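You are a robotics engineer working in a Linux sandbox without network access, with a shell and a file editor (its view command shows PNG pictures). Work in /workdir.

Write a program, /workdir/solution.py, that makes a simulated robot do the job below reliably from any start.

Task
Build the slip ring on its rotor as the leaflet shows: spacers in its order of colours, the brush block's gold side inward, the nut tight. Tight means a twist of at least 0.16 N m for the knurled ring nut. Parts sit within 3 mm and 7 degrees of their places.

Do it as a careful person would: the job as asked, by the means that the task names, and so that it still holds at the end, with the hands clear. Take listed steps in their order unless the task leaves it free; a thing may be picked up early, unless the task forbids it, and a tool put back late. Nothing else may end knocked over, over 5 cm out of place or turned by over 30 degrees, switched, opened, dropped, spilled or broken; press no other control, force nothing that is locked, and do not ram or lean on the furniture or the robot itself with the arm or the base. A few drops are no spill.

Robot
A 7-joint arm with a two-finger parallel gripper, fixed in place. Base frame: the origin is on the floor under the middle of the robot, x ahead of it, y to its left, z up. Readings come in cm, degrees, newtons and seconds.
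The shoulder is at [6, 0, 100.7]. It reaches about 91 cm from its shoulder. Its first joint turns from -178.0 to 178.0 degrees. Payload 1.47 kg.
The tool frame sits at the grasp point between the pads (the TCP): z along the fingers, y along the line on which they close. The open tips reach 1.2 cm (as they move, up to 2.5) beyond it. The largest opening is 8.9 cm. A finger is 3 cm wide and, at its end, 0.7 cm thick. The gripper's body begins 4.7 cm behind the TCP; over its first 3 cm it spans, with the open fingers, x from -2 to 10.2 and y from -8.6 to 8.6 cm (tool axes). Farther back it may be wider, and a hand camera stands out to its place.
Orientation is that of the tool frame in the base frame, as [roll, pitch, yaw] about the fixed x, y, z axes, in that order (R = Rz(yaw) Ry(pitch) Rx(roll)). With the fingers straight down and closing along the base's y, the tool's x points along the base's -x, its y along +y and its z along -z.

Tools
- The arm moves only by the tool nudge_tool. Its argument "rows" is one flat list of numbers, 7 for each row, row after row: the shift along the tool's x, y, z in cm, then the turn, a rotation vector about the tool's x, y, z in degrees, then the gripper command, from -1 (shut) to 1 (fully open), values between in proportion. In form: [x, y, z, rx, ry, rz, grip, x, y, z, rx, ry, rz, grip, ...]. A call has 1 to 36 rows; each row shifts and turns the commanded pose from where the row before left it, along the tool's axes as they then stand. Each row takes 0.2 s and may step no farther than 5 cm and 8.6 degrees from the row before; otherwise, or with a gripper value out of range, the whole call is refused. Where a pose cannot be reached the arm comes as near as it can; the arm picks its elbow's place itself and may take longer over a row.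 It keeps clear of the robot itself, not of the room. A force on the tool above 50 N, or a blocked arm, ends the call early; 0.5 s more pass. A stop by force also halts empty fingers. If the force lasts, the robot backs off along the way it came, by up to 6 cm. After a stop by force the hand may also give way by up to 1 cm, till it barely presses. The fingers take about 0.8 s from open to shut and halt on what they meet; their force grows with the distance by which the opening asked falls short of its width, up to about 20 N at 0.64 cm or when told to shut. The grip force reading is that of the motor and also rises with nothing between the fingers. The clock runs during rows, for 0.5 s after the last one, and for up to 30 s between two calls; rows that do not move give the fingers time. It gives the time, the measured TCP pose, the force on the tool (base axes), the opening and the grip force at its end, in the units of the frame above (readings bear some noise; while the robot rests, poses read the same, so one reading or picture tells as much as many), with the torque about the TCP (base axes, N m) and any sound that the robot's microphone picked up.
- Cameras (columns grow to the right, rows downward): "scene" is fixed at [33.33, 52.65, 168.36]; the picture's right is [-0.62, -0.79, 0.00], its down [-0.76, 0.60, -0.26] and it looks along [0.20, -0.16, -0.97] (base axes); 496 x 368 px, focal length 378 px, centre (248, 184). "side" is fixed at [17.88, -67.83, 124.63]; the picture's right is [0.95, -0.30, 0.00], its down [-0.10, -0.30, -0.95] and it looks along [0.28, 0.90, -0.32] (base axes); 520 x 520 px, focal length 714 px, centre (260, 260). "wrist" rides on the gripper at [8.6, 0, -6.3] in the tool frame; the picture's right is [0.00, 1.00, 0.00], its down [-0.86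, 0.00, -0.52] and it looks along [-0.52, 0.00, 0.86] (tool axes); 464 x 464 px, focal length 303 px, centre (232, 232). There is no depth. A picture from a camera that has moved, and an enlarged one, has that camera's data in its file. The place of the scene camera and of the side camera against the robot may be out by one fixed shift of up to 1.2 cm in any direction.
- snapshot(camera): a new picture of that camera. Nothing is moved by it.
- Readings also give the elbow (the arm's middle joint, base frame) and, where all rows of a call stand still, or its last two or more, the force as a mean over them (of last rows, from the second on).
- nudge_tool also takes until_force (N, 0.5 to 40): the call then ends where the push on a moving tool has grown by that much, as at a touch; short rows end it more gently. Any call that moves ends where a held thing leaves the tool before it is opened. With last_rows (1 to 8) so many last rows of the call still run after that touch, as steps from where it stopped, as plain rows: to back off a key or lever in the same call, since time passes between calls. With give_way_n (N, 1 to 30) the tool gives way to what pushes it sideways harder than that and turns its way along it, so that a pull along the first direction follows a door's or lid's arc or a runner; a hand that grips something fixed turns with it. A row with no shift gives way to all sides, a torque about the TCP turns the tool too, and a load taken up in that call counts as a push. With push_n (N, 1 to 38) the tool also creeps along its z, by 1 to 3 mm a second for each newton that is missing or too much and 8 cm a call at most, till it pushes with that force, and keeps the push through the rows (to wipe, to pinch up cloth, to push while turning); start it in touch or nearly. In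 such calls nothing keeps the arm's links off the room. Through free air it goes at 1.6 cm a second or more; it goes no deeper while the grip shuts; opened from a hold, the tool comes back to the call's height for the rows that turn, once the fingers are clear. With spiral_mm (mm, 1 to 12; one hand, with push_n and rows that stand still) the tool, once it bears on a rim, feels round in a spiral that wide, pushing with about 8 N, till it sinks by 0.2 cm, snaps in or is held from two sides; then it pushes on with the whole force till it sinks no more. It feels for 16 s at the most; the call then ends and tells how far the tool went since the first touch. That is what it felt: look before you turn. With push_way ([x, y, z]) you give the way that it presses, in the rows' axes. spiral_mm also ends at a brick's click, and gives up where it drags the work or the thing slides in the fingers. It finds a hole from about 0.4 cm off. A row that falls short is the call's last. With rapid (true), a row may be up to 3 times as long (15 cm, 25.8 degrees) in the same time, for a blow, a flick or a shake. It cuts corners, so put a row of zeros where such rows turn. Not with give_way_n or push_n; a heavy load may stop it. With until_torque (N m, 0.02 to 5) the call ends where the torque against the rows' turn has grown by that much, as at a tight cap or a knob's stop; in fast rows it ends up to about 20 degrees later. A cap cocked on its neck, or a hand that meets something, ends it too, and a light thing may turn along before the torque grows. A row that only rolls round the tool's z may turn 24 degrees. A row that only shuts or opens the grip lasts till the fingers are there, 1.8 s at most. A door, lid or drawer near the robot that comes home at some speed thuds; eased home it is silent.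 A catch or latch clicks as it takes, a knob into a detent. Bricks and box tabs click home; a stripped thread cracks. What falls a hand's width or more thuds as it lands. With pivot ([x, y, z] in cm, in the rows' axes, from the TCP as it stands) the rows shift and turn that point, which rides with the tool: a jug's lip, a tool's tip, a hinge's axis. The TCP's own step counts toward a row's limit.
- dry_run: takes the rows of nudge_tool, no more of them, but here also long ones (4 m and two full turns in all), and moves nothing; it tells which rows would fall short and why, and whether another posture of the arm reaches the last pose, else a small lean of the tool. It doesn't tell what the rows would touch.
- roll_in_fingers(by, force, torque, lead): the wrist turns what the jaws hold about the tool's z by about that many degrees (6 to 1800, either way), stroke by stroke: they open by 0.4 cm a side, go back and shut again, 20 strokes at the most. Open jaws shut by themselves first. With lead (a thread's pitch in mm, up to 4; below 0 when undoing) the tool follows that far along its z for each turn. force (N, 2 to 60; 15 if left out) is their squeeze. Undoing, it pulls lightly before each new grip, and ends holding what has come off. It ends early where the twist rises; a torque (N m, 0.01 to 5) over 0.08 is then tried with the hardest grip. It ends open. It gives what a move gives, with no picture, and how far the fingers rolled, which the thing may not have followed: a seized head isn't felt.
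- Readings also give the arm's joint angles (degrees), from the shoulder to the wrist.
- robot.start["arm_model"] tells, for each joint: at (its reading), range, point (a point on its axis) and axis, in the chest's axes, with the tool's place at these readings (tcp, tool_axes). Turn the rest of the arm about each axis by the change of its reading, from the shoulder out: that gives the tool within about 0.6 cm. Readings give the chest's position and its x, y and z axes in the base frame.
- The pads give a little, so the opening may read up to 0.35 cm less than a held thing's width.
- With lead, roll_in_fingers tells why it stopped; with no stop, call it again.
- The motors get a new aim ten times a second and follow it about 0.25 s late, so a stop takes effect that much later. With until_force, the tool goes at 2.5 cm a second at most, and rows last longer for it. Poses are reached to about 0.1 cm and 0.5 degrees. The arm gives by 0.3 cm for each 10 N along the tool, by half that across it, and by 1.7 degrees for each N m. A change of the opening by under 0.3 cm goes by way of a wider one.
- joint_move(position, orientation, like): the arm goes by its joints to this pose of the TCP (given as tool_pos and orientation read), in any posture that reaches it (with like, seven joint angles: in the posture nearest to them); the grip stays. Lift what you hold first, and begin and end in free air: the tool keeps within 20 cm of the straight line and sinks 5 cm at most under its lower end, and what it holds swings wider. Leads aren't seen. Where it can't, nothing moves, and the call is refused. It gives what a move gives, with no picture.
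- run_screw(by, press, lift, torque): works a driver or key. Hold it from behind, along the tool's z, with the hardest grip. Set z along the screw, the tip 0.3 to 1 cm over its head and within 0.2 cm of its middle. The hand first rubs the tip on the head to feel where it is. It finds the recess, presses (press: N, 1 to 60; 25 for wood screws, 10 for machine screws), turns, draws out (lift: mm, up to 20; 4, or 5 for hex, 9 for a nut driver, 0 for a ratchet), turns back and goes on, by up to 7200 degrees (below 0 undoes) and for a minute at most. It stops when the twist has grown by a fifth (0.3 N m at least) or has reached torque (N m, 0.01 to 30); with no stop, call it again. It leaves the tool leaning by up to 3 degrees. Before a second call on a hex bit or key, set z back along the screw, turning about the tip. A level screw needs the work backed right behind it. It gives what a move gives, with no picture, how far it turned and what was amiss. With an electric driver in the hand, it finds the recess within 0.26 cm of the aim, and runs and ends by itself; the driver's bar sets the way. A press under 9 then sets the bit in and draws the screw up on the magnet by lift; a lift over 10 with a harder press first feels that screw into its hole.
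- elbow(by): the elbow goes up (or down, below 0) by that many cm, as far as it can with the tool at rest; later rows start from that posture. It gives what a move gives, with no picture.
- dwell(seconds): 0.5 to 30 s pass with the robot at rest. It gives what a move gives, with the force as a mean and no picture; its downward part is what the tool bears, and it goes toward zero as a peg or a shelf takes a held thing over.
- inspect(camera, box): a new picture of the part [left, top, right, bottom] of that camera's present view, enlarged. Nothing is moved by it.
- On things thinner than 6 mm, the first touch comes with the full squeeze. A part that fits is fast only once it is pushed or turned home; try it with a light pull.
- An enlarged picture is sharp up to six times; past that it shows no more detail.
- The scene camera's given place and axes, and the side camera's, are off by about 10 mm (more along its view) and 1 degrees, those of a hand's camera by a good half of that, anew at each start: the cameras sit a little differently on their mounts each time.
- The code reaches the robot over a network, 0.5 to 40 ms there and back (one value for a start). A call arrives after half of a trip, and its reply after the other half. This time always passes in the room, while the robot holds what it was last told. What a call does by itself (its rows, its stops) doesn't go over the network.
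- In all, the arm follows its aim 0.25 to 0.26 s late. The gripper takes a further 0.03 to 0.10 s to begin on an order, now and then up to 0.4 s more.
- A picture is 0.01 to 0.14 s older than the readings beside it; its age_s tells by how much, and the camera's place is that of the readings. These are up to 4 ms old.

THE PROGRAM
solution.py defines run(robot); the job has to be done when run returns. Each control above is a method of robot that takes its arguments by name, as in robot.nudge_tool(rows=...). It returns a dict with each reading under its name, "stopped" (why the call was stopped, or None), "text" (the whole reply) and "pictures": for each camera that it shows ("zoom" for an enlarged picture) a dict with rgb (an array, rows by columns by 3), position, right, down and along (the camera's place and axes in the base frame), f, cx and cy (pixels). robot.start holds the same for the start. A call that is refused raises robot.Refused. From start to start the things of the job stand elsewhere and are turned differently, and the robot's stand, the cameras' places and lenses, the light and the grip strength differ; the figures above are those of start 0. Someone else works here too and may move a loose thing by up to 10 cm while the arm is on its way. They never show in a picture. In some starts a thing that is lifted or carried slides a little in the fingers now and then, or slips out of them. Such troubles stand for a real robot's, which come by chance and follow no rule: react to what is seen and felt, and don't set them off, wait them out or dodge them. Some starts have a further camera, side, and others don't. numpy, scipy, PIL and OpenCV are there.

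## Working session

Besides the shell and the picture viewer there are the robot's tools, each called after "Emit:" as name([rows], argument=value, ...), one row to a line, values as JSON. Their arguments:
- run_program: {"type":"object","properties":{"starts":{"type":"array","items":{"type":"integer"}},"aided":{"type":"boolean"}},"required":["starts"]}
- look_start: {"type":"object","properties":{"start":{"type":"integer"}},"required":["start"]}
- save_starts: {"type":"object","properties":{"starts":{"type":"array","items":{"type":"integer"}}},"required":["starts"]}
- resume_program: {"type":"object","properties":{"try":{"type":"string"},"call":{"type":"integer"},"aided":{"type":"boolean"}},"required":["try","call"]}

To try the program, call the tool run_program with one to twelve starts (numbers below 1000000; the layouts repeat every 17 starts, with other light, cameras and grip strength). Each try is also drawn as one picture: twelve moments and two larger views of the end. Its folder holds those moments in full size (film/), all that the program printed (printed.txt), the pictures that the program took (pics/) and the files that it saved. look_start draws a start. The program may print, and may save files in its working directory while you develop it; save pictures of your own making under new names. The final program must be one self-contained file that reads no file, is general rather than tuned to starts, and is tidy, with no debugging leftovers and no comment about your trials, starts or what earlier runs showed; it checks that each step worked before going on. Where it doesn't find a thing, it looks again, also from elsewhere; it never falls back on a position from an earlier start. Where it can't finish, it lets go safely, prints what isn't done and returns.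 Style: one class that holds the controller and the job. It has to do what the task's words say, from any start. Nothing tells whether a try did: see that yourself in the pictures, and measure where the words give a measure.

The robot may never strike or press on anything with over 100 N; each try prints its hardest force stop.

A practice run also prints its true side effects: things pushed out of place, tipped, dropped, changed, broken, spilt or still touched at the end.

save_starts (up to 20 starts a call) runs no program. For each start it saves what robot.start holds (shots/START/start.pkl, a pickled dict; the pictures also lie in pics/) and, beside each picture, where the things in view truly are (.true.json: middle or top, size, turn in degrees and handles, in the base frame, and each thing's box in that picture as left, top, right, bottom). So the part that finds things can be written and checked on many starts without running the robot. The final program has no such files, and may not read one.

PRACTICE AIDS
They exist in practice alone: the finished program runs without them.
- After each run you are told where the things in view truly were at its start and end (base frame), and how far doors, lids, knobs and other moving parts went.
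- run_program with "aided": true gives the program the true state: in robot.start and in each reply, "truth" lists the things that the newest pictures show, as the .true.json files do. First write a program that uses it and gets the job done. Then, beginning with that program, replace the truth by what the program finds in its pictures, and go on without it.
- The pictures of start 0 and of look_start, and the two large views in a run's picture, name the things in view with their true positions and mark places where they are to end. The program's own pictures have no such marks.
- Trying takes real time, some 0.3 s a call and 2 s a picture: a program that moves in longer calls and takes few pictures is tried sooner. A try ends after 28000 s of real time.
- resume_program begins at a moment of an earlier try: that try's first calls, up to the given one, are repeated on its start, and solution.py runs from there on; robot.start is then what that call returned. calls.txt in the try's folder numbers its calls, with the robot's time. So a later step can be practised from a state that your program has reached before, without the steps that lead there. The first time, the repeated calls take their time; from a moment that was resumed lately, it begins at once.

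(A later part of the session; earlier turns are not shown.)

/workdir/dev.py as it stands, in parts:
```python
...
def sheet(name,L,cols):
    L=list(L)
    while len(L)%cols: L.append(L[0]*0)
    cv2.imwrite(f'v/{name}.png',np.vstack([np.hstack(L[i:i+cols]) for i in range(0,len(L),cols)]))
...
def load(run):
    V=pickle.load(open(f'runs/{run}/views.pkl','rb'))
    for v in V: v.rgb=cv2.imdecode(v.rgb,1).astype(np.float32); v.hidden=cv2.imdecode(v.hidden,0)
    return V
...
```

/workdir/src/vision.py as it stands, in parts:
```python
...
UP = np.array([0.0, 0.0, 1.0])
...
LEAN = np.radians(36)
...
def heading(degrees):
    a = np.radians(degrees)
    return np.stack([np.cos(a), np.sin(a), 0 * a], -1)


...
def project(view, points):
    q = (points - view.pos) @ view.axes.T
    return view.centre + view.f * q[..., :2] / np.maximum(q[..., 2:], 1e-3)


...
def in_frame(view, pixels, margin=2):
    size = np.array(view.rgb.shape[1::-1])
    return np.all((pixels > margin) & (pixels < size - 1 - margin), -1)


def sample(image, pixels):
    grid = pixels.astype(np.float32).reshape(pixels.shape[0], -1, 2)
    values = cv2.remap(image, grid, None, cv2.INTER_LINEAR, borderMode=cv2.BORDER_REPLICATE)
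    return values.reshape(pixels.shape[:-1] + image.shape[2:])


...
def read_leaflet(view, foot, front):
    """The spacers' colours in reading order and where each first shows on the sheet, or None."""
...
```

```bash
cd /workdir && cat src/vision.py
```

```text
from types import SimpleNamespace as Record

import cv2
import numpy as np
from scipy.ndimage import gaussian_filter1d, maximum_filter
from scipy.optimize import least_squares
from scipy.spatial.transform import Rotation

UP = np.array([0.0, 0.0, 1.0])
COLOURS = ("red", "purple", "green", "blue")
RINGS = {"bearing": (1.6, 1.0), "brass": (1.4, 0.9), "cover": (2.05, 0.8), "nut": (1.5, 1.2),
         **{colour: (1.5, 0.8) for colour in COLOURS}}
BORE = 0.69
HUES = {"red": (357, 14), "purple": (290, 35), "green": (135, 40), "blue": (222, 25)}
LEAN = np.radians(36)
LEAFLET_ROW = 9.6


def heading(degrees):
    a = np.radians(degrees)
    return np.stack([np.cos(a), np.sin(a), 0 * a], -1)


def make_view(picture, mount):
    axes = np.array([picture["right"], picture["down"], picture["along"]], float)
    view = Record(rgb=picture["rgb"].astype(np.float32), given=(np.array(picture["position"], float), axes),
                  hidden=np.zeros(picture["rgb"].shape[:2], np.uint8), f=picture["f"], centre=np.array([picture["cx"], picture["cy"]]) - 0.5)
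    return remount(view, mount)


def remount(view, mount):
    """Corrects a view's camera pose by the mount's error: a shift and a turn in the camera's axes."""
    position, axes = view.given
    view.pos = position + mount[:3] @ axes
    view.axes = Rotation.from_rotvec(mount[3:], degrees=True).as_matrix() @ axes
    return view


def project(view, points):
    q = (points - view.pos) @ view.axes.T
    return view.centre + view.f * q[..., :2] / np.maximum(q[..., 2:], 1e-3)


def unproject(view, pixels, z):
    flat = (np.asarray(pixels, float) - view.centre) / view.f
    rays = np.concatenate([flat, np.ones_like(flat[..., :1])], -1) @ view.axes
    return view.pos + rays * (z - view.pos[2]) / np.minimum(rays[..., 2:], -1e-3)


def pixels_per_cm(view, point):
    return view.f / np.linalg.norm(point - view.pos)


def in_frame(view, pixels, margin=2):
    size = np.array(view.rgb.shape[1::-1])
    return np.all((pixels > margin) & (pixels < size - 1 - margin), -1)


def sample(image, pixels):
    grid = pixels.astype(np.float32).reshape(pixels.shape[0], -1, 2)
    values = cv2.remap(image, grid, None, cv2.INTER_LINEAR, borderMode=cv2.BORDER_REPLICATE)
    return values.reshape(pixels.shape[:-1] + image.shape[2:])


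def plan_view(view, z, scale, limit=42):
    """The picture laid onto the level plane at z: its image and each pixel's place in the room."""
    h, w = view.rgb.shape[:2]
    middle = unproject(view, [w / 2, h / 2], z)
    corners = unproject(view, [[0, 0], [w, 0], [0, h], [w, h]], z)
    low, high = np.maximum(corners.min(0), middle - limit), np.minimum(corners.max(0), middle + limit)
    x, y = np.meshgrid(np.arange(low[0], high[0], 1 / scale), np.arange(low[1], high[1], 1 / scale))
    places = np.stack([x, y, np.full_like(x, z)], -1)
    pixels = project(view, places)
    shrink = pixels_per_cm(view, middle) / scale
    source = cv2.GaussianBlur(view.rgb, (0, 0), 0.4 * shrink) if shrink > 1.5 else view.rgb
    return sample(source, pixels), places, in_frame(view, pixels)


def edge_field(image, valid):
    """Edge direction as a doubled angle, with a weight that levels off for strong edges."""
    smooth = cv2.GaussianBlur(image, (0, 0), 0.7)
    gx, gy = (cv2.Sobel(smooth, cv2.CV_32F, *d, scale=1 / 8) for d in ((1, 0), (0, 1)))
    c, s, power = (gx * gx - gy * gy).sum(-1), 2 * (gx * gy).sum(-1), (gx * gx + gy * gy).sum(-1)
    weight = valid / (power + 40)
    return (c * weight).astype(np.float32), (s * weight).astype(np.float32)


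def circle_score(field, radius, width=0.7):
    k = np.arange(-int(radius + 3), int(radius + 3) + 1)
    x, y = np.meshgrid(k, k)
    band = np.exp(-0.5 * ((np.hypot(x, y) - radius) / width) ** 2)
    band /= band.sum()
    angle = 2 * np.arctan2(y, x)
    return sum(cv2.filter2D(f, -1, band * wave(angle)) for f, wave in zip(field, (np.cos, np.sin)))


def peaks(score, least, spacing):
    rows, cols = np.nonzero((score == maximum_filter(score, spacing)) & (score > least))
    return sorted(zip(rows, cols), key=lambda rc: -score[rc])


def circle(centre, radius, angles, axes=np.eye(3)):
    """Points on a circle and its tangents there, as one array of six columns."""
    return np.hstack([centre + radius * heading(angles) @ axes, heading(angles + 90) @ axes])


def segment(a, b, count):
    steps = (np.arange(count)[:, None] + 1) / (count + 1)
    return np.hstack([a + (b - a) * steps, np.tile((b - a) / np.linalg.norm(b - a), (count, 1))])


def box_faces(x0, x1, y0, y1, z0, z1):
    corners = np.array([[x, y, z] for x in (x0, x1) for y in (y0, y1) for z in (z0, z1)], float)
    return corners[[[0, 1, 3, 2], [4, 5, 7, 6], [0, 1, 5, 4], [2, 3, 7, 6], [0, 2, 6, 4], [1, 3, 7, 5]]]


def lathe_faces(*profile, sides=48):
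    """The faces swept by a profile of (radius, height) points round the z axis."""
    ring = heading(np.linspace(0, 360, sides + 1))
    levels = [r * ring + z * UP for r, z in profile]
    return np.concatenate([np.stack([a[:-1], a[1:], b[1:], b[:-1]], 1) for a, b in zip(levels, levels[1:])])


def solid(*faces):
    """A body of four-sided faces, with points and tangents along their edges."""
    faces = np.concatenate(faces)
    ends = {tuple(sorted((tuple(a), tuple(b)))) for face in faces.round(4) for a, b in zip(face, np.roll(face, 1, 0))}
    lines = [(np.array(a), np.array(b)) for a, b in sorted(ends) if a != b]
    edges = np.vstack([segment(a, b, max(1, int(np.linalg.norm(b - a) / 0.22))) for a, b in lines])
    return Record(faces=faces, edges=edges)


def posed(outline, pose):
    return np.hstack([outline[:, :3] @ pose.axes + pose.origin, outline[:, 3:] @ pose.axes])


def upright(x, y, z, yaw=0.0):
    return Record(origin=np.array([x, y, z], float), axes=np.array([heading(yaw), heading(yaw + 90), UP]))


def paint(view, faces, fine=1):
    """The mask that these faces cover in the view."""
    mask = np.zeros(np.array(view.rgb.shape[:2]) * fine, np.uint8)
    for corners in ((project(view, faces) + 0.5) * fine - 0.5).clip(-2e4, 2e4):
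        cv2.fillConvexPoly(mask, np.int32(corners * 16 + 0.5), 1, cv2.LINE_8, 4)
    return mask


def directions(view, outline):
    pixels = project(view, outline[:, :3])
    along = project(view, outline[:, :3] + 0.01 * outline[:, 3:]) - pixels
    along /= np.linalg.norm(along, axis=1, keepdims=True) + 1e-9
    return pixels, along, along[:, ::-1] * [1, -1]


def silhouette(view, body, pose):
    """For each edge point of a body: +1 or -1 if the body lies on that side of it alone, else 0."""
    mask = paint(view, body.faces @ pose.axes + pose.origin, 3).astype(np.float32)
    pixels, _, across = directions(view, posed(body.edges, pose))
    near, far = (sample(mask, (pixels + d * across + 0.5) * 3 - 0.5) - sample(mask, (pixels - d * across + 0.5) * 3 - 0.5)
                 for d in (0.7, 2.0))
    return np.sign(near) * (near * far > 0.8)


def find_edges(view, image, outline, sides, reach):
    """For each point of an outline, the clearest edge within reach (cm) across it.

    With sides, only edges count at which the image rises toward that side.
    """
    pixels, along, across = directions(view, outline)
    per_cm = pixels_per_cm(view, outline[:, :3].mean(0))
    span = max(reach * per_cm, 1.5)
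    steps = np.arange(-np.ceil(2 * span) - 4, np.ceil(2 * span) + 5) / 2
    strip = (pixels[:, None, None] + steps[None, :, None, None] * across[:, None, None]
             + np.arange(-1, 2)[None, None, :, None] * along[:, None, None])
    slope = 2 * gaussian_filter1d(sample(image, strip).mean(2), 1.4 * max(1, per_cm / 30), axis=1, order=1, mode="nearest")
    slope = np.linalg.norm(slope, axis=-1) if sides is None else np.maximum(slope * sides[:, None], 0)
    summit = (slope >= np.roll(slope, 1, 1)) & (slope >= np.roll(slope, -1, 1)) & (np.abs(steps) <= span)
    best = np.argmax(summit * slope * np.exp(-(steps / span) ** 2), 1).clip(1, len(steps) - 2)
    index = np.arange(len(best))
    a, b, c = (slope[index, best + d] for d in (-1, 0, 1))
    offset = (steps[best] + 0.25 * (a - c) / np.minimum(a - 2 * b + c, -1e-6)) * summit[index, best]
    shown = in_frame(view, pixels) & (sample(view.hidden, pixels) == 0)
    return Record(spot=pixels + across * offset[:, None], across=across / per_cm, shown=shown,
                  weight=summit[index, best] * shown * b ** 2 / (b ** 2 + 9))


def fit_pose(views, shape, pose_of, guess, reaches, slack=None, shade=None):
    """Fits the pose pose_of(parameters) of a shape to the edges in the views.

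    The shape is an outline, or a solid whose silhouette is sought in the map shade(rgb).
    Gives the parameters and the share of the visible outline that lies on an edge.
    """
    guess = x = np.array(guess, float)
    slack = np.full(len(x), 20.0) if slack is None else np.asarray(slack, float)
    images = [view.rgb if shade is None else shade(view.rgb) for view in views]
    for reach in reaches:
        found = []
        for view, image in zip(views, images):
            outline, sides = shape, None
            if shade is not None:
                sides = silhouette(view, shape, pose_of(x))
                outline, sides = shape.edges[sides != 0], sides[sides != 0]
            if len(outline):
                found.append((view, outline, find_edges(view, image, posed(outline, pose_of(x)), sides, reach)))
        if sum(edge.shown.sum() for _, _, edge in found) < 12:
            return x, 0.0
        weight, shown = (np.concatenate([getattr(edge, k) for _, _, edge in found]) for k in ("weight", "shown"))

        def misses(p):
            pose = pose_of(p)
            return np.concatenate([((project(view, posed(outline, pose)[:, :3]) - edge.spot) * edge.across).sum(1)
                                   for view, outline, edge in found])

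        miss = misses(x)
        jacobian = np.stack([(misses(x + d) - miss) / 1e-3 for d in 1e-3 * np.eye(len(x))], 1)
        scale, step = reach / 3, np.zeros(len(x))
        for _ in range(6):
            w = weight / (scale ** 2 + (miss + jacobian @ step) ** 2)
            step = -np.linalg.solve((jacobian.T * w) @ jacobian + np.diag(slack ** -2),
                                    (jacobian.T * w) @ miss + (x - guess) / slack ** 2)
        x = x + step
    return x, float((weight * (np.abs(miss + jacobian @ step) < max(0.6 * reach, 0.05))).sum() / shown.sum())


def search_pose(views, body, shade, pose_of, seeds, spread, slack):
    """Tries each seed at all level shifts up to spread, then fits the most promising ones."""
    steps = np.arange(-spread, spread + 0.01, 0.2)
    shifts = np.array([[dx, dy, 0] for dx in steps for dy in steps])
    images = [shade(view.rgb) for view in views]
    tried = []
    for seed in seeds:
        pose, contrasts = pose_of(seed), [np.zeros((len(shifts), 1))]
        for view, image in zip(views, images):
            sides = silhouette(view, body, pose)
            keep = np.nonzero(sides)[0][::2]
            outline = posed(body.edges[keep], pose)
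            if len(keep):
                step = directions(view, outline)[2] * sides[keep, None] * max(1, 0.15 * pixels_per_cm(view, pose.origin))
                pixels = project(view, outline[:, :3] + shifts[:, None])
                shown = in_frame(view, pixels) & (sample(view.hidden, pixels) == 0)
                contrasts.append(shown * np.tanh((sample(image, pixels + step) - sample(image, pixels - step)) / 30))
        scores = np.hstack(contrasts).mean(1)
        tried.append((scores.max(), np.concatenate([seed[:2] + shifts[scores.argmax(), :2], seed[2:]])))
    fits = [fit_pose(views, body, pose_of, start, (0.3, 0.2, 0.12, 0.08), slack, shade)
            for _, start in sorted(tried, key=lambda t: -t[0])[:3]]
    return max(fits, key=lambda fit: fit[1])


def darkness(rgb):
    return -60 * np.log(rgb.mean(-1) + 20)


def blueness(rgb):
    return 200 * (rgb[..., 2] - rgb[..., 0]) / (rgb[..., 2] + rgb[..., 0] + 40)


def orangeness(rgb):
    return 300 * (rgb[..., 0] - rgb[..., 1]) / (rgb[..., 0] + rgb[..., 1] + 20)


def ring_outline(kind):
    """The circles on a ring's top face, in the frame of its underside."""
    radius, height = RINGS[kind]
    radii = (1.57, 1.347, 0.927, BORE) if kind == "bearing" else (radius - 0.02, BORE)
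    return np.vstack([circle(height * UP, r, np.linspace(0, 360, int(32 * r), endpoint=False)) for r in radii])


def colour_name(rgb):
    """The name of a clear colour, or None for greys."""
    hue, saturation, _ = cv2.cvtColor(np.float32(rgb).reshape(1, 1, 3) / 255, cv2.COLOR_RGB2HSV)[0, 0]
    if saturation < 0.28 or np.ptp(rgb) < 30:
        return None
    for limit, name in ((18, "red"), (75, "brass"), (175, "green"), (250, "blue"), (335, "purple")):
        if hue < limit:
            return name
    return "red"


def ring_kind(view, top, radius):
    """Tells a ring by its size and the colours of its top face."""
    if radius > 1.85:
        return "cover"
    inner, middle = (np.median(sample(view.rgb, project(view, circle(top, r, np.arange(0, 360, 15.0))[:, :3])), 0)
                     for r in (0.82, 1.14))
    if colour_name(middle) in COLOURS:
        return colour_name(middle)
    if inner.mean() > 1.22 * middle.mean() + 6 and np.ptp(middle) < 0.3 * middle.max() + 8:
        return "bearing"
    if colour_name(middle) == "brass" and middle.max() > 70 or middle.max() > 200:
        return "brass"
    return "nut"


def find_rings(view, table, scale=9):
    """All rings that lie flat on the table in this view."""
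    image, places, valid = plan_view(view, table + 0.9, scale)
    field = edge_field(image, valid)
    radii = (1.38, 1.5, 1.6, 2.05)
    outer = np.stack([circle_score(field, r * scale) for r in radii])
    score = np.minimum(outer.max(0), 1.3 * circle_score(field, (BORE - 0.04) * scale))
    rings = []
    for spot in peaks(score, 0.3, 2 * scale)[:25]:
        radius = radii[outer[(slice(None), *spot)].argmax()]
        pixel = project(view, places[spot])
        kind = ring_kind(view, places[spot], radius)
        z = table + RINGS[kind][1]
        xy, quality = fit_pose([view], ring_outline(kind), lambda p: upright(*p, table),
                               unproject(view, pixel, z)[:2], (0.2, 0.12, 0.08))
        top = np.append(xy, z)
        rings.append(Record(kind=ring_kind(view, top, radius), top=top, pixel=project(view, top),
                            quality=quality, score=float(score[spot]), view=view))
    return rings


def group(rings, within):
    """Gathers sightings of the same ring, the clearest first."""
    groups = []
    for ring in sorted(rings, key=lambda r: -r.score):
        near = [g for g in groups if np.linalg.norm(g[0].top[:2] - ring.top[:2]) < within]
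        if not near:
            groups.append([ring])
        elif all(other.view is not ring.view for other in near[0]):
            near[0].append(ring)
    return groups


def calibrate(rings, marks, mount, table, within):
    """The mount's error and the table's height that make all sightings agree.

    Marks are sharp sightings of the middle of the rotor's flange. Also gives that middle and the usual miss.
    """
    groups = [[r for r in g if r.kind == g[0].kind] for g in group([r for r in rings if r.score > 0.55], within)]
    groups = [g for g in groups if len(g) >= 3] + [marks]
    seen = [r for g in groups for r in g]
    which = np.repeat(np.arange(len(groups)), [len(g) for g in groups])
    sharp = which == len(groups) - 1
    heights = np.array([FLANGE_MIDDLE if r.kind == "flange" else RINGS[r.kind][1] for r in seen])
    origins, axes = (np.array([r.view.given[i] for r in seen]) for i in (0, 1))
    rays = np.array([(r.pixel - r.view.centre) / r.view.f for r in seen])

    def misses(p):
        tops = np.column_stack([p[8:].reshape(-1, 2)[which], p[6] + heights + p[7] * ~sharp])
        q = Rotation.from_rotvec(p[3:6], degrees=True).apply(np.einsum("nij,nj->ni", axes, tops - origins) - p[:3])
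        miss = (q[:, :2] - rays * q[:, 2:]) * np.where(sharp, 3, 1)[:, None]
        return np.concatenate([miss.ravel(), 0.02 * p[:6], 0.2 * p[7:8]])

    start = np.concatenate([mount, [table, 0], *[np.median([r.top[:2] for r in g], 0) for g in groups]])
    fit = least_squares(misses, least_squares(misses, start, loss="soft_l1", f_scale=0.1).x, loss="cauchy", f_scale=0.04)
    worst = np.abs(fit.fun[:-7]).reshape(-1, 2)[sharp].max() / 3
    return fit.x[:6], np.append(fit.x[-2:], fit.x[6]), worst


FLANGE_MIDDLE = 2.1
PLATE = solid(box_faces(-3.5, 3.5, -5.0, 5.0, 0, 0.6))
FLANGE = solid(lathe_faces((0, 1.8), (2.7, 1.8), (2.7, 2.4), (0, 2.4), sides=64))
SHAFT = lathe_faces((0.75, 2.4), (0.75, 12.4), (0, 12.4), sides=12)
HOUSING = solid(lathe_faces((2.1, 0), (2.1, 0.8)), lathe_faces((2.1, 7.1), (2.1, 7.9)),
                box_faces(1.8, 3.3, 1.06, 1.26, 0, 5.6), box_faces(1.8, 3.3, -1.26, -1.06, 0, 5.6),
                box_faces(3.1, 3.3, 0.73, 1.26, 0, 5.6), box_faces(3.1, 3.3, -1.26, -0.73, 0, 5.6),
                box_faces(1.9, 3.3, -1.26, 1.26, 0, 0.6))
BLOCK = solid(box_faces(-0.39, 0.39, -0.98, 0.98, 0, 6.6))
BLOCK_IN_STAND = solid(box_faces(-0.39, 0.39, -0.98, 0.98, 1.4, 6.6))


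def hsv(rgb):
    return np.moveaxis(cv2.cvtColor(np.float32(rgb) / 255, cv2.COLOR_RGB2HSV), -1, 0)


def blobs(mask):
    count, labels = cv2.connectedComponents(mask.astype(np.uint8))
    return [np.nonzero(labels == k) for k in range(1, count)]


def find_plate(view, table):
    """The rotor's steel-blue plate with the dark flange in its middle: x, y and turn, or None."""
    image, places, valid = plan_view(view, table + 0.5, 6)
    blue = blueness(cv2.GaussianBlur(image, (0, 0), 0.8))
    best, least = None, 0.4
    for level in (-24, -12, 0, 12, 24):
        mask = cv2.morphologyEx(np.uint8((blue > level) & valid), cv2.MORPH_OPEN, np.ones((3, 3)))
        for blob in blobs(mask):
            (x, y), (a, b), turn = cv2.minAreaRect(np.float32(places[blob][:, :2]))
            if not (6 < min(a, b) < 8.5 and 9 < max(a, b) < 11.5):
                continue
            pose, quality = fit_pose([view], PLATE, lambda p: upright(p[0], p[1], table, p[2]),
                                     [x, y, turn + 90 * (a > b)], (0.6, 0.3, 0.2), shade=blueness)
            disc = circle(np.array([*pose[:2], table + 2.4]), 1.7, np.arange(0, 360, 20.0))[:, :3]
            middle = np.median(sample(view.rgb, project(view, disc)), 0)
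            plate = np.median(image[blob], 0)
            steel = 0.3 * plate[2] < plate[0] and 0.65 * plate[2] < plate[1]
            if quality > least and steel and middle[2] < 0.85 * plate[2]:
                best, least = pose, quality
    return best


def find_housings(view, table):
    """Places where both of the housing's dark bands show as circles."""
    top, places, valid = plan_view(view, table + 7.5, 8)
    scores = []
    for z in (7.5, 0.4):
        pixels = project(view, places * [1, 1, 0] + (table + z) * UP)
        scores.append(circle_score(edge_field(sample(view.rgb, pixels), in_frame(view, pixels)), 2.1 * 8, 1.2))
    score = np.minimum(scores[0], 1.5 * scores[1])
    return [Record(top=places[spot], score=float(score[spot]), view=view) for spot in peaks(score, 0.2, 24)[:4]]


def orange_mask(view):
    hue, saturation, value = hsv(cv2.GaussianBlur(view.rgb, (0, 0), 0.8))
    return (hue > 11) & (hue < 31) & (saturation > 0.45) & (value > 0.2)


def find_blocks(view, table):
    """Places of orange patches of the brush block's size."""
    found = []
    for rows, cols in blobs(orange_mask(view)):
        top = unproject(view, [cols.mean(), rows.mean()], table + 4.6)
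        area = len(rows) / pixels_per_cm(view, top) ** 2
        if 1.0 < area < 16:
            found.append(Record(top=top, score=float(min(area, 5) / 5), view=view))
    return found


def sight_flange(view, foot):
    """A sharp sighting of the flange's middle, or None."""
    view.hidden |= paint(view, SHAFT * [1.6, 1.6, 1] + foot)
    greyness = lambda rgb: -2 * blueness(rgb)
    xy, quality = search_pose([view], FLANGE, greyness, lambda p: upright(*p), [foot], 0.6, [1, 1, 0.3])
    top = xy + FLANGE_MIDDLE * UP
    return Record(kind="flange", top=top, pixel=project(view, top), view=view) if quality > 0.4 else None


def read_leaflet(view, foot, front):
    """The spacers' colours in reading order and where each first shows on the sheet, or None."""
    right, slope = heading(front - 90), heading(front) * np.sin(LEAN) + UP * np.cos(LEAN)
    across, up = np.meshgrid(np.arange(-25, 25, 0.1), np.arange(34, 13, -0.1))
    places = foot + across[..., None] * right + up[..., None] * slope
    pixels = project(view, places)
    sheet = cv2.GaussianBlur(sample(view.rgb, pixels), (0, 0), 0.7)
    shown = in_frame(view, pixels) & (sample(view.hidden, pixels) == 0)
    paper = np.median(sheet[shown], 0)
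    hue, saturation, value = hsv(sheet / paper * 128)
    icons = {}
    for colour, (middle, span) in HUES.items():
        mask = shown & (np.abs((hue - middle + 180) % 360 - 180) < span) & (saturation > 0.33) & (value > 0.1)
        mask = cv2.morphologyEx(np.uint8(mask), cv2.MORPH_CLOSE, np.ones((3, 3)))
        discs = [(rows, cols) for rows, cols in blobs(cv2.morphologyEx(mask, cv2.MORPH_OPEN, np.ones((4, 6))))
                 if 90 < len(rows) < 330 and np.ptp(cols) > 1.25 * np.ptp(rows)]
        if not discs:
            return None
        rows, cols = min(discs, key=lambda disc: disc[0].mean())
        icons[colour] = (across[rows, cols].mean(), up[rows, cols].mean(), pixels[rows, cols].mean(0))
    highest = max(height for _, height, _ in icons.values())
    lines = {colour: (highest - height) / LEAFLET_ROW for colour, (_, height, _) in icons.items()}
    if any(abs(line - round(line)) > 0.2 for line in lines.values()):
        return None
    order = sorted(icons, key=lambda colour: (round(lines[colour]), icons[colour][0]))
    return Record(order=order, pixels=[icons[colour][2] for colour in order], view=view)


def triangulate(views, pixels):
    matrix, target = np.zeros((3, 3)), np.zeros(3)
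    for view, pixel in zip(views, pixels):
        ray = np.append((pixel - view.centre) / view.f, 1) @ view.axes
        flatten = np.eye(3) - np.outer(ray, ray) / (ray @ ray)
        matrix, target = matrix + flatten, target + flatten @ view.pos
    return np.linalg.solve(matrix, target)


def block_face(view, pose):
    """Whether the block's +x side is the gold one (1) or the silver one (-1); 0 if this view doesn't tell.

    The gold brushes span most of the block's width, the silver tabs on its back less than half of it.
    """
    sight = (view.pos - pose.origin - 4 * pose.axes[2]) @ pose.axes.T
    side = np.sign(sight[0])
    if abs(sight[0]) < 0.25 * np.linalg.norm(sight):
        return 0
    y, z = np.meshgrid(np.arange(-0.8, 0.81, 0.04), np.arange(2.2, 5.4, 0.04))
    pixels = project(view, np.stack([np.full_like(y, 0.44 * side), y, z], -1) @ pose.axes + pose.origin)
    face = orangeness(cv2.GaussianBlur(sample(view.rgb, pixels), (0, 0), 1))
    metal = (face < 0.62 * np.median(face)) & (sample(view.hidden, pixels) == 0)
    widths = np.sort(metal.sum(1))[-5:].mean() * 0.04
    return 0 if widths < 0.5 else side if widths > 1.15 else -side
```

```bash
cd /workdir && cat runs/007_start0/log.txt | cut -c1-220 | tail -40; cat build.py dev.py src/devtail.py src/trace.txt
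```

```text
  #23 inspect view12
search_pose() -> ([56.07 33.32 73.26], 0.71)
sight_flange() -> <kind=flange top=[56.07 33.32 75.36]>
calibrate() -> ([ 0.07  0.24 -0.45 -0.28  0.25  0.18], [56.5  32.97 74.01], 0.01)
calibrate() -> ([ 0.05  0.22 -0.45 -0.25  0.21  0.16], [56.5  32.97 74.02], 0.02)
  #24 nudge n30  t56.0 [63.66, 27.24, 98.28] [-179.8, 13.6, -16.4] F[-0.3, 0.1, -0.2] gap8.87 j[19, 60, 11, 22, 0, 108, 42] out of reach, approached as far as the arm can: row 5 (row 5: the arm is stretched; short by 0.4
  #25 nudge n25  t56.8 [63.51, 27.23, 98.3] [-179.9, 13.6, -15.9] F[-0.3, 0.1, -0.6] gap8.87 j[20, 62, 11, 18, 0, 111, 42] out of reach, approached as far as the arm can: row 1 (row 1: the arm is stretched; short by 0.7 
  #26 nudge n25  t57.5 [63.34, 27.38, 98.24] [-179.9, 13.7, -14.0] F[0.7, 0.0, -0.6] gap8.87 j[20, 62, 11, 19, -1, 111, 40] out of reach, approached as far as the arm can: row 1 (row 1: the arm is stretched; short by 0.6
  #27 nudge n30  t58.2 [63.19, 27.28, 98.3] [180.0, 13.8, -12.4] F[-0.6, 0.2, 0.6] gap8.87 j[20, 60, 11, 22, -1, 110, 39] out of reach, approached as far as the arm can: row 1 (row 1: the arm is stretched; short by 0.3 c
  #28 nudge n29  t58.9 [62.99, 27.26, 98.39] [180.0, 13.9, -10.6] F[0.1, -0.7, -0.3] gap8.87 j[20, 60, 11, 21, -1, 110, 37] out of reach, approached as far as the arm can: row 1 (row 1: the arm is stretched; short by 0.3
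  #29 nudge n29  t59.7 [62.71, 27.18, 98.47] [-179.8, 14.0, -7.2] F[-0.4, -0.7, -0.1] gap8.87 j[21, 62, 12, 18, -2, 112, 34] out of reach, approached as far as the arm can: row 1 (row 1: the arm is stretched; short by 0.
  #30 nudge n25  t60.4 [62.5, 27.41, 98.42] [-179.8, 14.0, -5.7] F[0.8, 0.1, 0.2] gap8.87 j[21, 62, 12, 17, -2, 113, 32] out of reach, approached as far as the arm can: row 1 (row 1: the arm is stretched; short by 0.8 cm
  #31 nudge n25  t61.1 [62.25, 27.53, 98.43] [-179.8, 14.1, -4.2] F[-0.7, -0.4, -0.3] gap8.87 j[22, 63, 11, 16, -3, 114, 31] out of reach, approached as far as the arm can: row 1 (row 1: the arm is stretched; short by 0.
  #32 nudge n24  t61.9 [62.06, 27.68, 98.45] [-179.7, 14.5, -2.7] F[0.4, 0.2, -0.5] gap8.87 j[21, 60, 12, 21, -3, 112, 30] out of reach, approached as far as the arm can: row 1 (row 1: the arm is stretched; short by 1.0 
  #33 nudge n21  t66.7 [56.4, 8.53, 109.74] [179.9, 30.1, -148.1] F[0.8, -0.6, -0.4] gap8.87 j[4, -14, 0, 120, 18, 48, 144]
  #34 inspect view13
read_leaflet() -> None
  #35 nudge n36  t71.2 [58.44, 18.7, 107.74] [179.9, 29.9, -31.6] F[0.3, -0.1, -0.1] gap8.87 j[7, 51, 10, 25, 17, 125, 53] out of reach, approached as far as the arm can: row 18 (row 18: the arm is stretched; short by 0.
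  #36 nudge n8  t71.9 [58.37, 18.6, 107.78] [179.9, 29.8, -31.1] F[-0.8, -0.8, 0.0] gap8.87 j[6, 50, 13, 26, 14, 125, 54] out of reach, approached as far as the arm can: row 1 (row 1: the arm is stretched; short by 0.6 c
  #37 nudge n28  t72.6 [58.32, 18.7, 107.7] [179.9, 29.9, -30.6] F[0.1, -0.3, 0.5] gap8.87 j[6, 51, 14, 25, 13, 125, 54] out of reach, approached as far as the arm can: row 1 (row 1: the arm is stretched; short by 0.6 cm
  #38 nudge n27  t73.3 [58.24, 18.78, 107.57] [-180.0, 29.8, -29.6] F[0.8, 0.4, 0.2] gap8.87 j[7, 54, 14, 20, 13, 128, 53] out of reach, approached as far as the arm can: row 1 (row 1: the arm is stretched; short by 0.6 
  #39 nudge n33  t74.1 [58.12, 18.71, 107.53] [180.0, 29.8, -28.8] F[0.4, -0.4, 0.1] gap8.87 j[7, 53, 14, 21, 12, 127, 52] out of reach, approached as far as the arm can: row 1 (row 1: the arm is stretched; short by 0.5 
  #40 nudge n33  t74.8 [58.03, 18.8, 107.35] [180.0, 29.8, -27.9] F[-0.6, -0.1, -0.6] gap8.87 j[7, 54, 14, 20, 12, 128, 52] out of reach, approached as far as the arm can: row 1 (row 1: the arm is stretched; short by 0.5
  #41 nudge n32  t75.5 [57.98, 18.77, 107.33] [-180.0, 29.8, -27.5] F[0.8, -0.3, 0.6] gap8.87 j[7, 53, 14, 21, 12, 128, 51] out of reach, approached as far as the arm can: row 1 (row 1: the arm is stretched; short by 0.5
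Traceback (most recent call last):
  File "solution.py", line 1213, in run
    DEV_MAIN(job)
    ~~~~~~~~^^^^^
  File "solution.py", line 1145, in DEV_MAIN
    def DEV_MAIN(job): job.run()
                       ~~~~~~~^^
  File "solution.py", line 1129, in run
    order = self.read_order()
  File "solution.py", line 1178, in g
    r = f(*a, **k)
  File "solution.py", line 788, in read_order
    raise Unfinished("the leaflet could not be read")
<run_path>.Unfinished: the leaflet could not be read

END foot [56.5  32.97 74.02] front 360.20718056699843 leaflet [73.   33.03 74.02] mount [ 0.05  0.22 -0.45 -0.25  0.21  0.16] real 57 cpu 25
import sys
src=open('src/vision.py').read()+open('src/job.py').read()
if len(sys.argv)>1 and sys.argv[1]=='final':
    open('solution.py','w').write(src)
else:
    main=open(sys.argv[1]).read() if len(sys.argv)>1 else 'def DEV_MAIN(job): job.run()\n'
    tr=open('src/trace.txt').read()
    open('solution.py','w').write(src+'\n'+tr+'\n'+main+open('src/devtail.py').read())
compile(open('solution.py').read(),'s','exec')
import sys,pickle,time; sys.path.insert(0,'src')
from vision import *
np.set_printoptions(precision=3,suppress=True,linewidth=200)
def draw(view,outlines,k=1,gamma=0.75,crop=None):
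    im=(255*(view.rgb[:,:,::-1]/255).clip(0,1)**gamma).astype(np.uint8); im=cv2.resize(im,None,fx=k,fy=k,interpolation=cv2.INTER_CUBIC)
    for o,c in zip(outlines,[(0,255,255),(255,0,255),(0,255,0),(255,255,0)]*5):
        for p in (project(view,o[:,:3])+.5)*k-.5: cv2.circle(im,(int(p[0]*16),int(p[1]*16)),14,c,-1,cv2.LINE_AA,4)
    if crop is not None:
        c=((project(view,crop[0])+.5)*k).astype(int); h=crop[1]
        im=cv2.copyMakeBorder(im,h,h,h,h,0); c=np.clip(c,0,np.array(im.shape[1::-1])-2*h); im=im[c[1]:c[1]+2*h,c[0]:c[0]+2*h]
    return im
def sheet(name,L,cols):
    L=list(L)
    while len(L)%cols: L.append(L[0]*0)
    cv2.imwrite(f'v/{name}.png',np.vstack([np.hstack(L[i:i+cols]) for i in range(0,len(L),cols)]))
def get(T,n): return [t for t in T if t['name'].startswith(n)][0]
def load(run):
    V=pickle.load(open(f'runs/{run}/views.pkl','rb'))
    for v in V: v.rgb=cv2.imdecode(v.rgb,1).astype(np.float32); v.hidden=cv2.imdecode(v.hidden,0)
    return V
def show(v,size=400,marks=True):
    m=sorted(getattr(v,'marks',[]),key=lambda m:-m[0])[:1] if marks else []
    im=draw(v,[x[1] for x in m]); c,_=cv2.findContours(v.hidden,cv2.RETR_LIST,cv2.CHAIN_APPROX_NONE); cv2.drawContours(im,c,-1,(255,120,0),1)
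    im=cv2.resize(im,(size,size),interpolation=cv2.INTER_AREA); cv2.putText(im,f'{v.n} '+(f'{m[0][0]:.2f}' if m else ''),(3,16),0,0.55,(0,0,255),2); return im
if __name__=='__main__':
    V=load(sys.argv[1]); idx=[int(i) for i in sys.argv[2:]]
    sheet('a',[show(V[i],400 if len(idx)<=8 else 320) for i in idx],min(len(idx),4 if len(idx)<=8 else 5))


# ---- development wrapper
import pickle, time, os, traceback, sys
np.set_printoptions(precision=2, suppress=True, linewidth=200)
_LOG = open("log.txt", "w")
_N = [0]
_VIEWS = []
def log(*a):
    print(*a, file=_LOG, flush=True)
class Proxy:
    def __init__(s, r): s._r = r; s.start = r.start; s.Refused = r.Refused
    def __getattr__(s, name):
        def call(**kw):
            r = getattr(s._r, name)(**kw); _N[0] += 1
            if name in ("snapshot", "inspect"):
                log(f"  #{_N[0]} {name} view{len(_VIEWS)}")
            else:
                o = {k: v for k, v in kw.items() if k != "rows"}
                extra = [l for l in r["text"].split("\n") if l.split(":")[0] not in ("t", "tool_pos", "orientation", "wrist_force", "mean force", "ft_torque", "finger_gap", "grasp_force", "joint angles", "elbow", "chest position", "chest axes", "joints allow a turn about the tool's z of")]
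                log(f"  #{_N[0]} {name[:5]} n{len(kw.get('rows', [])) // 7} {o or ''} t{r.get('t')} {r.get('tool_pos')} {r.get('orientation')} F{r.get('mean force', r.get('wrist_force'))} gap{r.get('finger_gap')} j{[round(j) for j in r.get('joint angles', [])]}", *extra)
            return r
        return call
def short(v):
    if isinstance(v, Record): return "<" + " ".join(f"{k}={short(x)}" for k, x in vars(v).items() if k in ("kind", "at", "order", "score", "top")) + ">"
    if isinstance(v, (list, tuple)): return "(" + ", ".join(short(x) for x in v[:8]) + ")"
    if isinstance(v, (float, np.floating)): return f"{v:.2f}"
    if callable(v): return v.__name__
    return str(v)
def trace(owner, name, args=True):
    f = getattr(owner, name) if owner else globals()[name]
    def g(*a, **k):
        r = f(*a, **k)
        log(f"{name}({', '.join(short(x) for x in a[bool(owner):]) if args else ''}) -> {short(r)}")
        return r
    setattr(owner, name, g) if owner else globals().__setitem__(name, g)
_picture = SlipRingJob.picture
def picture(self, *a, **k):
    v = _picture(self, *a, **k); v.n = len(_VIEWS); v.marks = []
    v.state = dict(position=self.position, axes=self.axes, gap=self.gap, call=_N[0], foot=self.foot, front=self.front, stack=self.stack, held=self.held and Record(**vars(self.held)))
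    _VIEWS.append(v); return v
SlipRingJob.picture = picture
_fit = fit_pose
def fit_pose(views, shape, pose_of, guess, reaches, slack=None, shade=None):
    x, q = _fit(views, shape, pose_of, guess, reaches, slack, shade)
    if len(x) > 2:
        for v in views:
            o = shape if shade is None else shape.edges[silhouette(v, shape, pose_of(x)) != 0]
            v.marks.append((q, posed(o, pose_of(x))[:, :3].astype(np.float32)))
        if shade is None: v.marks.sort(key=lambda m: -m[0]); log("     fit", np.array(x), round(q, 2), "from", np.array(guess)) if v.marks[0][0] == q else 0
    return x, q
_note = SlipRingJob.note_held
def note_held(self, p):
    o, t, s = self.held.origin, self.held.tilt, self.held.spin; _note(self, p)
    log("HELD", self.held.origin, "moved", self.held.origin - o, f"tilt {self.held.tilt:.1f} ({self.held.tilt - t:+.1f}) spin {self.held.spin - s:+.1f}")
SlipRingJob.note_held = note_held
_stock = SlipRingJob.take_stock
def take_stock(self, views):
    _stock(self, views); log("STOCK", "; ".join(f"{t.kind} {t.at[:2]} {t.score:.1f}" for t in self.things))
SlipRingJob.take_stock = take_stock
for n in TRACE_M.split():
    if hasattr(SlipRingJob, n): trace(SlipRingJob, n)
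for n in TRACE_F.split():
    if n in globals(): trace(None, n, False)
def run(robot):
    job = SlipRingJob(Proxy(robot)); t0 = time.time()
    try:
        DEV_MAIN(job)
    except Exception:
        log(traceback.format_exc()); print(traceback.format_exc()[-400:])
    log("END foot", job.foot, "front", job.front, "leaflet", job.leaflet, "mount", job.mount, "real", round(time.time() - t0), "cpu", round(time.process_time()))
    for v in _VIEWS: v.rgb = cv2.imencode(".png", v.rgb.astype(np.uint8))[1]; v.hidden = cv2.imencode(".png", v.hidden)[1]
    pickle.dump(_VIEWS, open("views.pkl", "wb"))
TRACE_M = "read_order ring_grasp pick_ring refind_ring grasp insert ring_height thread_ring add_ring tall_grasp take_tall see_held add_housing add_block lower"
TRACE_F = "find_plate calibrate sight_flange read_leaflet block_face search_pose"
```

```bash
cd /workdir && sed -n 232,312p src/job.py; head -32 runs/007_start0/log.txt | cut -c1-200; python3 dev.py 007_start0 0 1 2 3 5 7 11 13
```

```text
        if self.position[2] > pose[0][2] + 1:
            self.move(*pose, step=2.0)
        return True

    def find_rotor(self):
        scene = self.robot.start["pictures"].get("scene")
        first = self.bearing(unproject(make_view(scene, self.mount), [scene["cx"], scene["cy"]], self.table)
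                             if scene else self.position)
        self.move([*self.position[:2], max(self.position[2], self.table + 32)])
        for radius in (54, 42):
            for turn in (0, 35, -35, 70, -70, 105, -105, 140, -140):
                point = np.append(self.shoulder[:2], self.table) + radius * heading(first + turn)
                if abs(first + turn) < 100 and self.aim(point, 0, 31, 44):
                    view = self.picture()
                    plate = find_plate(view, self.table)
                    if plate is not None:
                        self.foot = np.append(plate[:2], self.table)
                        self.front = plate[2] + 180 * (abs(wrap(plate[2] - self.bearing(plate))) > 90)
                        self.leaflet = self.foot + 16.5 * heading(self.front)
                        return view
        raise Unfinished("the rotor was not found")

    def calibrate_camera(self, views):
        """Looks at the rotor from all round, which gives its place and the error of the camera's mount."""
        marks = []
        for side, tilt, distance in ((0, 25, 32), (80, 0, 27), (155, -20, 33), (-155, 0, 26), (-80, -10, 33),
                                     (-30, 15, 27), (40, 10, 30), (120, 10, 30), (-120, 0, 30)):
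            if not self.aim(self.foot + 3 * UP, side, tilt, distance):
                continue
            views.append(self.picture())
            plate = find_plate(views[-1], self.table)
            if plate is not None:
                foot = np.append(plate[:2], self.table)
                marks += filter(None, [sight_flange(self.picture(foot + FLANGE_MIDDLE * UP, 4.6), foot)])
            if len(marks) >= 5:
                for within in (2.4, 0.5):
                    rings = [ring for view in views for ring in find_rings(view, self.table)]
                    self.mount, self.foot, miss = calibrate(rings, marks, self.mount, self.table, within)
                    self.table = self.foot[2]
                    for view in views + [mark.view for mark in marks]:
                        remount(view, self.mount)
                if miss < 0.08:
                    pose, _ = fit_pose(views, PLATE, lambda p: upright(*p), [*self.foot, self.front],
                                       (0.4, 0.2), shade=blueness)
                    self.front = pose[3]
                    self.leaflet = self.foot + 16.5 * heading(self.front)
                    return
        raise Unfinished("the hand's camera could not be calibrated")

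    def overview(self, left, back=-3, distance=40):
        point = self.foot + left * heading(self.front + 90) + back * heading(self.front)
        return [self.picture()] if self.aim(point, 0, 28, distance) else []

    def read_order(self):
        """Reads the spacers' order from the leaflet until two looks agree, and notes where the leaflet stands."""
        slope = heading(self.front) * np.sin(LEAN) + UP * np.cos(LEAN)
        facing = self.front + 180 - self.bearing(self.leaflet)
        readings = []
        for turn, left, distance in ((-22, 0, 42), (22, 0, 42), (-30, 8, 48), (30, -8, 48), (-15, -6, 38), (15, 6, 38)):
            middle = self.leaflet + 22 * slope + left * heading(self.front + 90)
            if not self.aim(middle - 5 * slope, facing + turn, -30, distance):
                continue
            reading = read_leaflet(self.picture(middle, 25), self.leaflet, self.front)
            for earlier in readings if reading else []:
                if earlier.order == reading.order:
                    icons = np.mean([triangulate([earlier.view, reading.view], pair)
                                     for pair in zip(earlier.pixels, reading.pixels)], 0)
                    behind = (icons - self.foot) @ heading(self.front) - (icons[2] - self.table) * np.tan(LEAN)
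                    if np.linalg.norm(earlier.view.pos - reading.view.pos) > 10:
                        self.leaflet = self.foot + (behind - 0.5) * heading(self.front)
                    return reading.order
            readings += filter(None, [reading])
        raise Unfinished("the leaflet could not be read")

    def on_bench(self, sighting):
        """Whether a sighting lies in the work area, and neither on the leaflet nor on the rotor."""
        offset, view = sighting.top - self.foot, sighting.view
        back, left = offset @ heading(self.front), offset @ heading(self.front + 90)
        on_leaflet = back > (self.leaflet - self.foot) @ heading(self.front) and abs(left) < 24
        ends = project(view, self.foot + np.linspace(0, SHAFT_TOP, 12)[:, None] * UP)
        apart = np.linalg.norm(ends - project(view, sighting.top), axis=1).min() / pixels_per_cm(view, sighting.top)
  #1 nudge n1  t0.8 [21.64, 30.6, 107.11] [-180.0, 0.0, 180.0] F[0.12, -0.16, 0.07] gap8.87 j[61, -26, 2, 125, 1, 81, -118]
  #2 nudge n21  t5.5 [45.2, 30.99, 108.17] [-180.0, -31.2, 38.1] F[0.1, 0.9, 0.4] gap8.87 j[28, -18, 10, 129, 5, 38, -3]
  #3 snapshot view0
find_plate() -> [ 56.51  32.92 180.03]
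  #4 nudge n7  t8.2 [51.77, 49.4, 104.24] [179.8, -27.8, 47.3] F[0.5, 0.4, 0.4] gap8.87 j[34, 19, 16, 91, -8, 43, 5]
  #5 snapshot view1
  #6 nudge n12  t11.2 [51.26, 15.01, 104.33] [-179.6, -28.0, 18.7] F[0.0, 0.3, 0.3] gap8.87 j[19, -20, -1, 135, 0, 37, -1]
  #7 snapshot view2
  #8 nudge n7  t13.1 [55.17, 32.01, 99.32] [179.5, -24.9, 32.9] F[-0.8, -0.2, -0.1] gap8.87 j[26, 6, 8, 115, -2, 34, 2]
  #9 snapshot view3
find_plate() -> [ 56.59  32.94 179.93]
  #10 inspect view4
search_pose() -> ([56.54 32.89 73.21], 0.82)
sight_flange() -> <kind=flange top=[56.54 32.89 75.31]>
  #11 nudge n13  t16.6 [54.4, 37.77, 93.9] [-179.9, 0.0, 113.3] F[0.2, 0.2, 0.5] gap8.87 j[25, 31, 17, 81, -9, 70, -70]
  #12 snapshot view5
find_plate() -> [ 56.54  33.06 180.11]
  #13 inspect view6
search_pose() -> ([56.66 32.74 73.34], 0.92)
sight_flange() -> <kind=flange top=[56.66 32.74 75.44]>
  #14 nudge n12  t20.3 [41.06, 30.82, 94.72] [180.0, 20.3, -172.1] F[-0.8, 0.2, 0.5] gap8.87 j[22, -10, 23, 136, -14, 38, -133]
  #15 snapshot view7
find_plate() -> [56.76 33.02  0.02]
  #16 inspect view8
search_pose() -> ([57.02 33.11 73.51], 0.88)
sight_flange() -> <kind=flange top=[57.02 33.11 75.61]>
  #17 nudge n36  t29.1 [51.57, 29.18, 93.22] [179.9, 4.2, -60.2] F[0.2, 0.0, 0.3] gap8.87 j[26, 15, 5, 104, 3, 61, 90]
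  #18 nudge n9  t31.4 [54.14, 28.76, 92.81] [179.6, -0.1, -121.9] F[0.0, 0.4, 0.6] gap8.87 j[33, 19, -3, 98, 2, 63, 152]
  #19 snapshot view9
find_plate() -> [ 56.46  32.97 180.03]
  #20 inspect view10
search_pose() -> ([56.6  33.24 73.34], 0.78)
```

View /workdir/v/a.png

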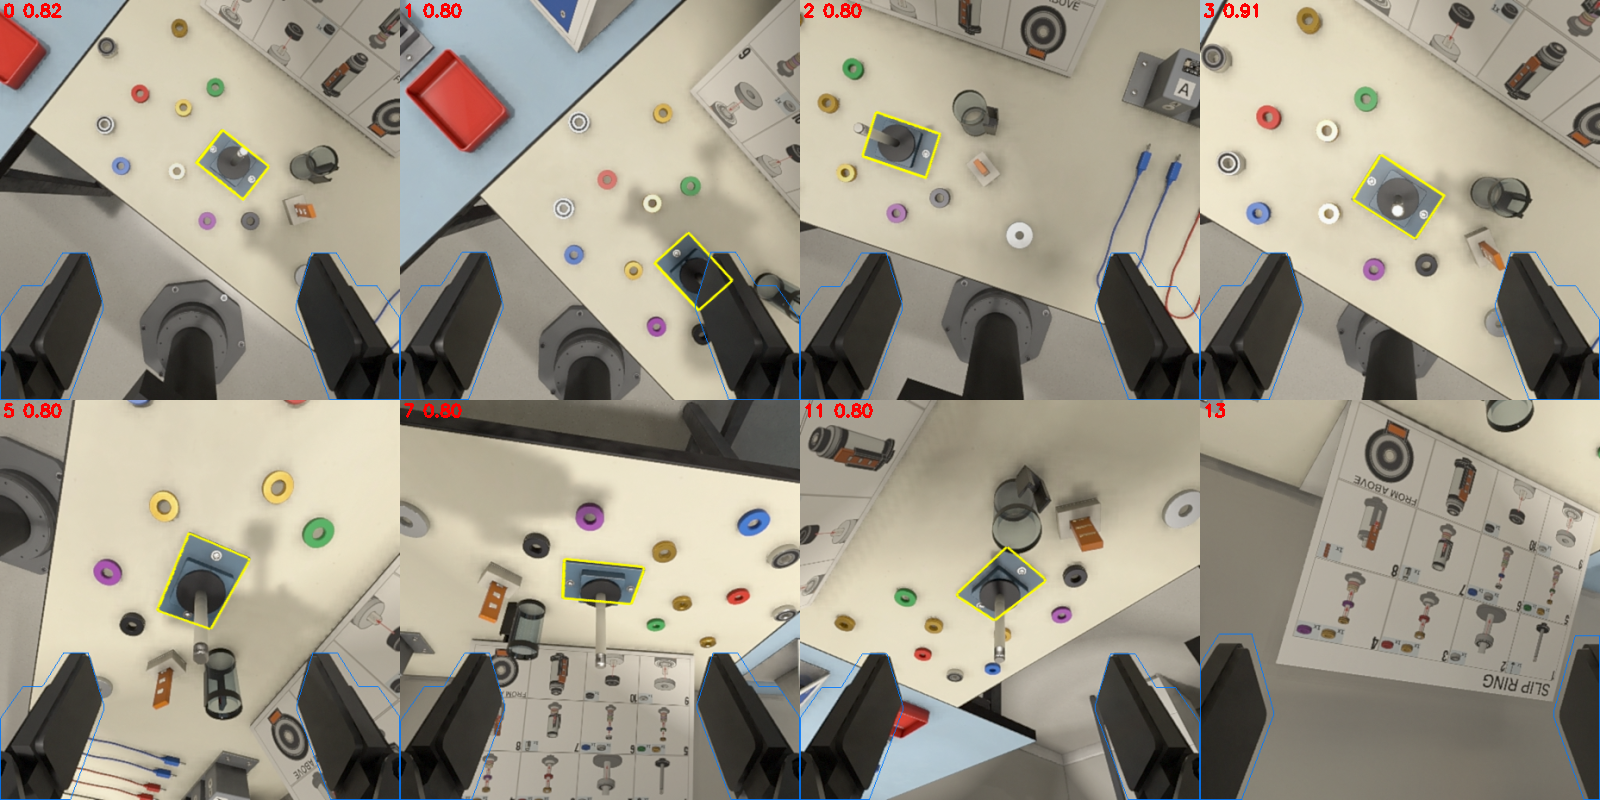

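View /workdir/start0/pics/000_scene.png

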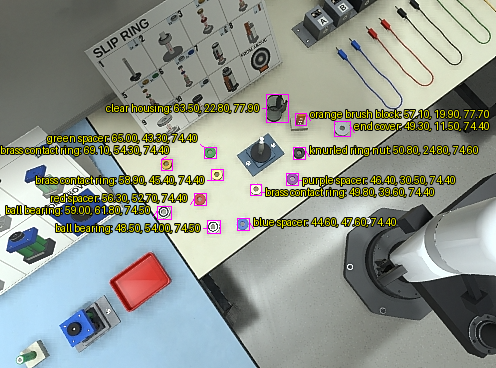

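```bash
cd /workdir && sed -n 312,345p src/job.py; cat > t_leaf.py <<'E'
from dev import *
V=load('007_start0'); v=V[13]
foot=np.array([73,33.03,74.02]); front=0.2
def rect(view,foot,front):
    right, slope = heading(front - 90), heading(front) * np.sin(LEAN) + UP * np.cos(LEAN)
    across, up = np.meshgrid(np.arange(-25, 25, 0.1), np.arange(34, 13, -0.1))
    places = foot + across[..., None] * right + up[..., None] * slope
    pixels = project(view, places)
    s=sample(view.rgb, pixels); shown = in_frame(view, pixels) & (sample(view.hidden, pixels) == 0)
    paper=np.median(s[shown],0)
    return cv2.resize((s/paper*200*(0.5+0.5*shown[...,None])).clip(0,255).astype(np.uint8)[:,:,::-1],None,fx=1.5,fy=1.5)
L=[rect(v,foot,front)]
print(read_leaflet(v,foot,front))
for n in (4,7,10,13):
    D=pickle.load(open(f'data/a{n}.pkl','rb'))
    print(D.keys() if isinstance(D,dict) else type(D))
    break
sheet('a',L,1)
E
python3 t_leaf.py; head -20 t_find.py
```

```text
        apart = np.linalg.norm(ends - project(view, sighting.top), axis=1).min() / pixels_per_cm(view, sighting.top)
        return abs(left) < 48 and -26 < back < 28 and not on_leaflet and apart > 1.8 and np.hypot(back, left) > 3.8

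    def take_stock(self, views):
        """Lists the loose parts that these views show, the surest first."""
        def sightings(finder):
            return [s for view in views for s in finder(view, self.table) if self.on_bench(s)]

        things = []
        for kind, finder in (("housing", find_housings), ("block", find_blocks)):
            for seen in group(sightings(finder), 1.3):
                if seen[0].score > 0.45:
                    things.append(Record(kind=kind, at=np.mean([s.top for s in seen], 0), score=sum(s.score for s in seen)))
        for seen in group(sightings(find_rings), 0.6):
            kinds = [ring.kind for ring in seen]
            kind = max(kinds, key=lambda k: sum(ring.score for ring in seen if ring.kind == k))
            if seen[0].score > 0.55:
                things.append(Record(kind=kind, at=np.median([ring.top for ring in seen], 0), score=sum(r.score for r in seen)))
        self.things = []
        for thing in sorted(things, key=lambda t: -t.score):
            thing.at[2] = self.table
            if all(np.linalg.norm(thing.at - other.at) > 2.5 for other in self.things):
                self.things.append(thing)

    def candidates(self, kind):
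        """Yields places where a part of this kind may be, looking over the bench again when none is left."""
        for lefts, back, distance in (((), 0, 0), ((-18, 0, 18), -3, 40), ((28, 9, -9, -28), -6, 34),
                                      ((-34, -12, 12, 34), 4, 38), ((20, 0, -20), -10, 36)):
            if lefts:
                self.take_stock([view for left in lefts for view in self.overview(left, back, distance)])
            for thing in [thing for thing in self.things if thing.kind == kind][:4]:
                yield thing

    def forget(self, thing):
None
dict_keys(['D', 'T', 'mount', 'table'])
from dev import *
for s in sys.argv[1:]:
    d=pickle.load(open(f'data/{s}.pkl','rb')); T=d['T']
    V=[make_view(pic,d['mount']) for tag,pic,*_ in d['D'] if tag in('scan','over','cal')]
    ro=get(T,'slip'); h=get(T,'clear'); b=get(T,'orange')
    print(s,'plate',[None if (p:=find_plate(v,74)) is None else np.round([*(p[:2]-ro['centre'][:2]),(p[2]-ro['yaw'])%180-90],1).tolist() for v in V])
    c=np.array(h['centre'])-0.6*heading(h['yaw']-90)
    G=group([r for v in V[2:] for r in find_housings(v,d['table'])],1.0); G.sort(key=lambda g:-sum(r.score for r in g))
    print('  housing',[(np.round(g[0].top[:2]-c[:2],1).tolist(),[round(r.score,2) for r in g]) for g in G[:3]])
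    t0=time.time(); x,q=search_pose([r.view for r in G[0][:3]],HOUSING,darkness,lambda p:upright(*p),[[*np.mean([r.top[:2] for r in G[0]],0),d['table'],y] for y in range(0,360,12)],1.0,[1,1,.1,20]); print('   fit',x-[*c[:2],74,(h['yaw']-90)%360],q,time.time()-t0)
    G=group([r for v in V[2:] for r in find_blocks(v,d['table'])],1.2); G.sort(key=lambda g:-sum(r.score for r in g))
    print('  block',[(np.round(g[0].top[:2]-b['centre'][:2],1).tolist(),[round(r.score,2) for r in g]) for g in G[:3]])
    t0=time.time(); x,q=search_pose([r.view for r in G[0][:3]],BLOCK_IN_STAND,orangeness,lambda p:upright(*p),[[*np.mean([r.top[:2] for r in G[0]],0),d['table']+.4,y] for y in range(0,180,15)],1.0,[1,1,.05,30]); print('   fit',x-[*b['centre'][:2],74.4,(b['yaw']-90)%180],q,time.time()-t0)

    for v in [make_view(pic,d['mount']) for tag,pic,*_ in d['D'] if tag=='orange']:
        pose=upright(*b['centre'][:2],74.3,b['yaw']-90); m=cv2.erode(paint(v,BLOCK_IN_STAND.faces@pose.axes+pose.origin),np.ones((9,9)))>0
        h_,s_,v_=hsv(v.rgb); print('     hue',np.percentile(h_[m],[10,50,80]),np.percentile(s_[m],[10,50]),end='')
    print()
```

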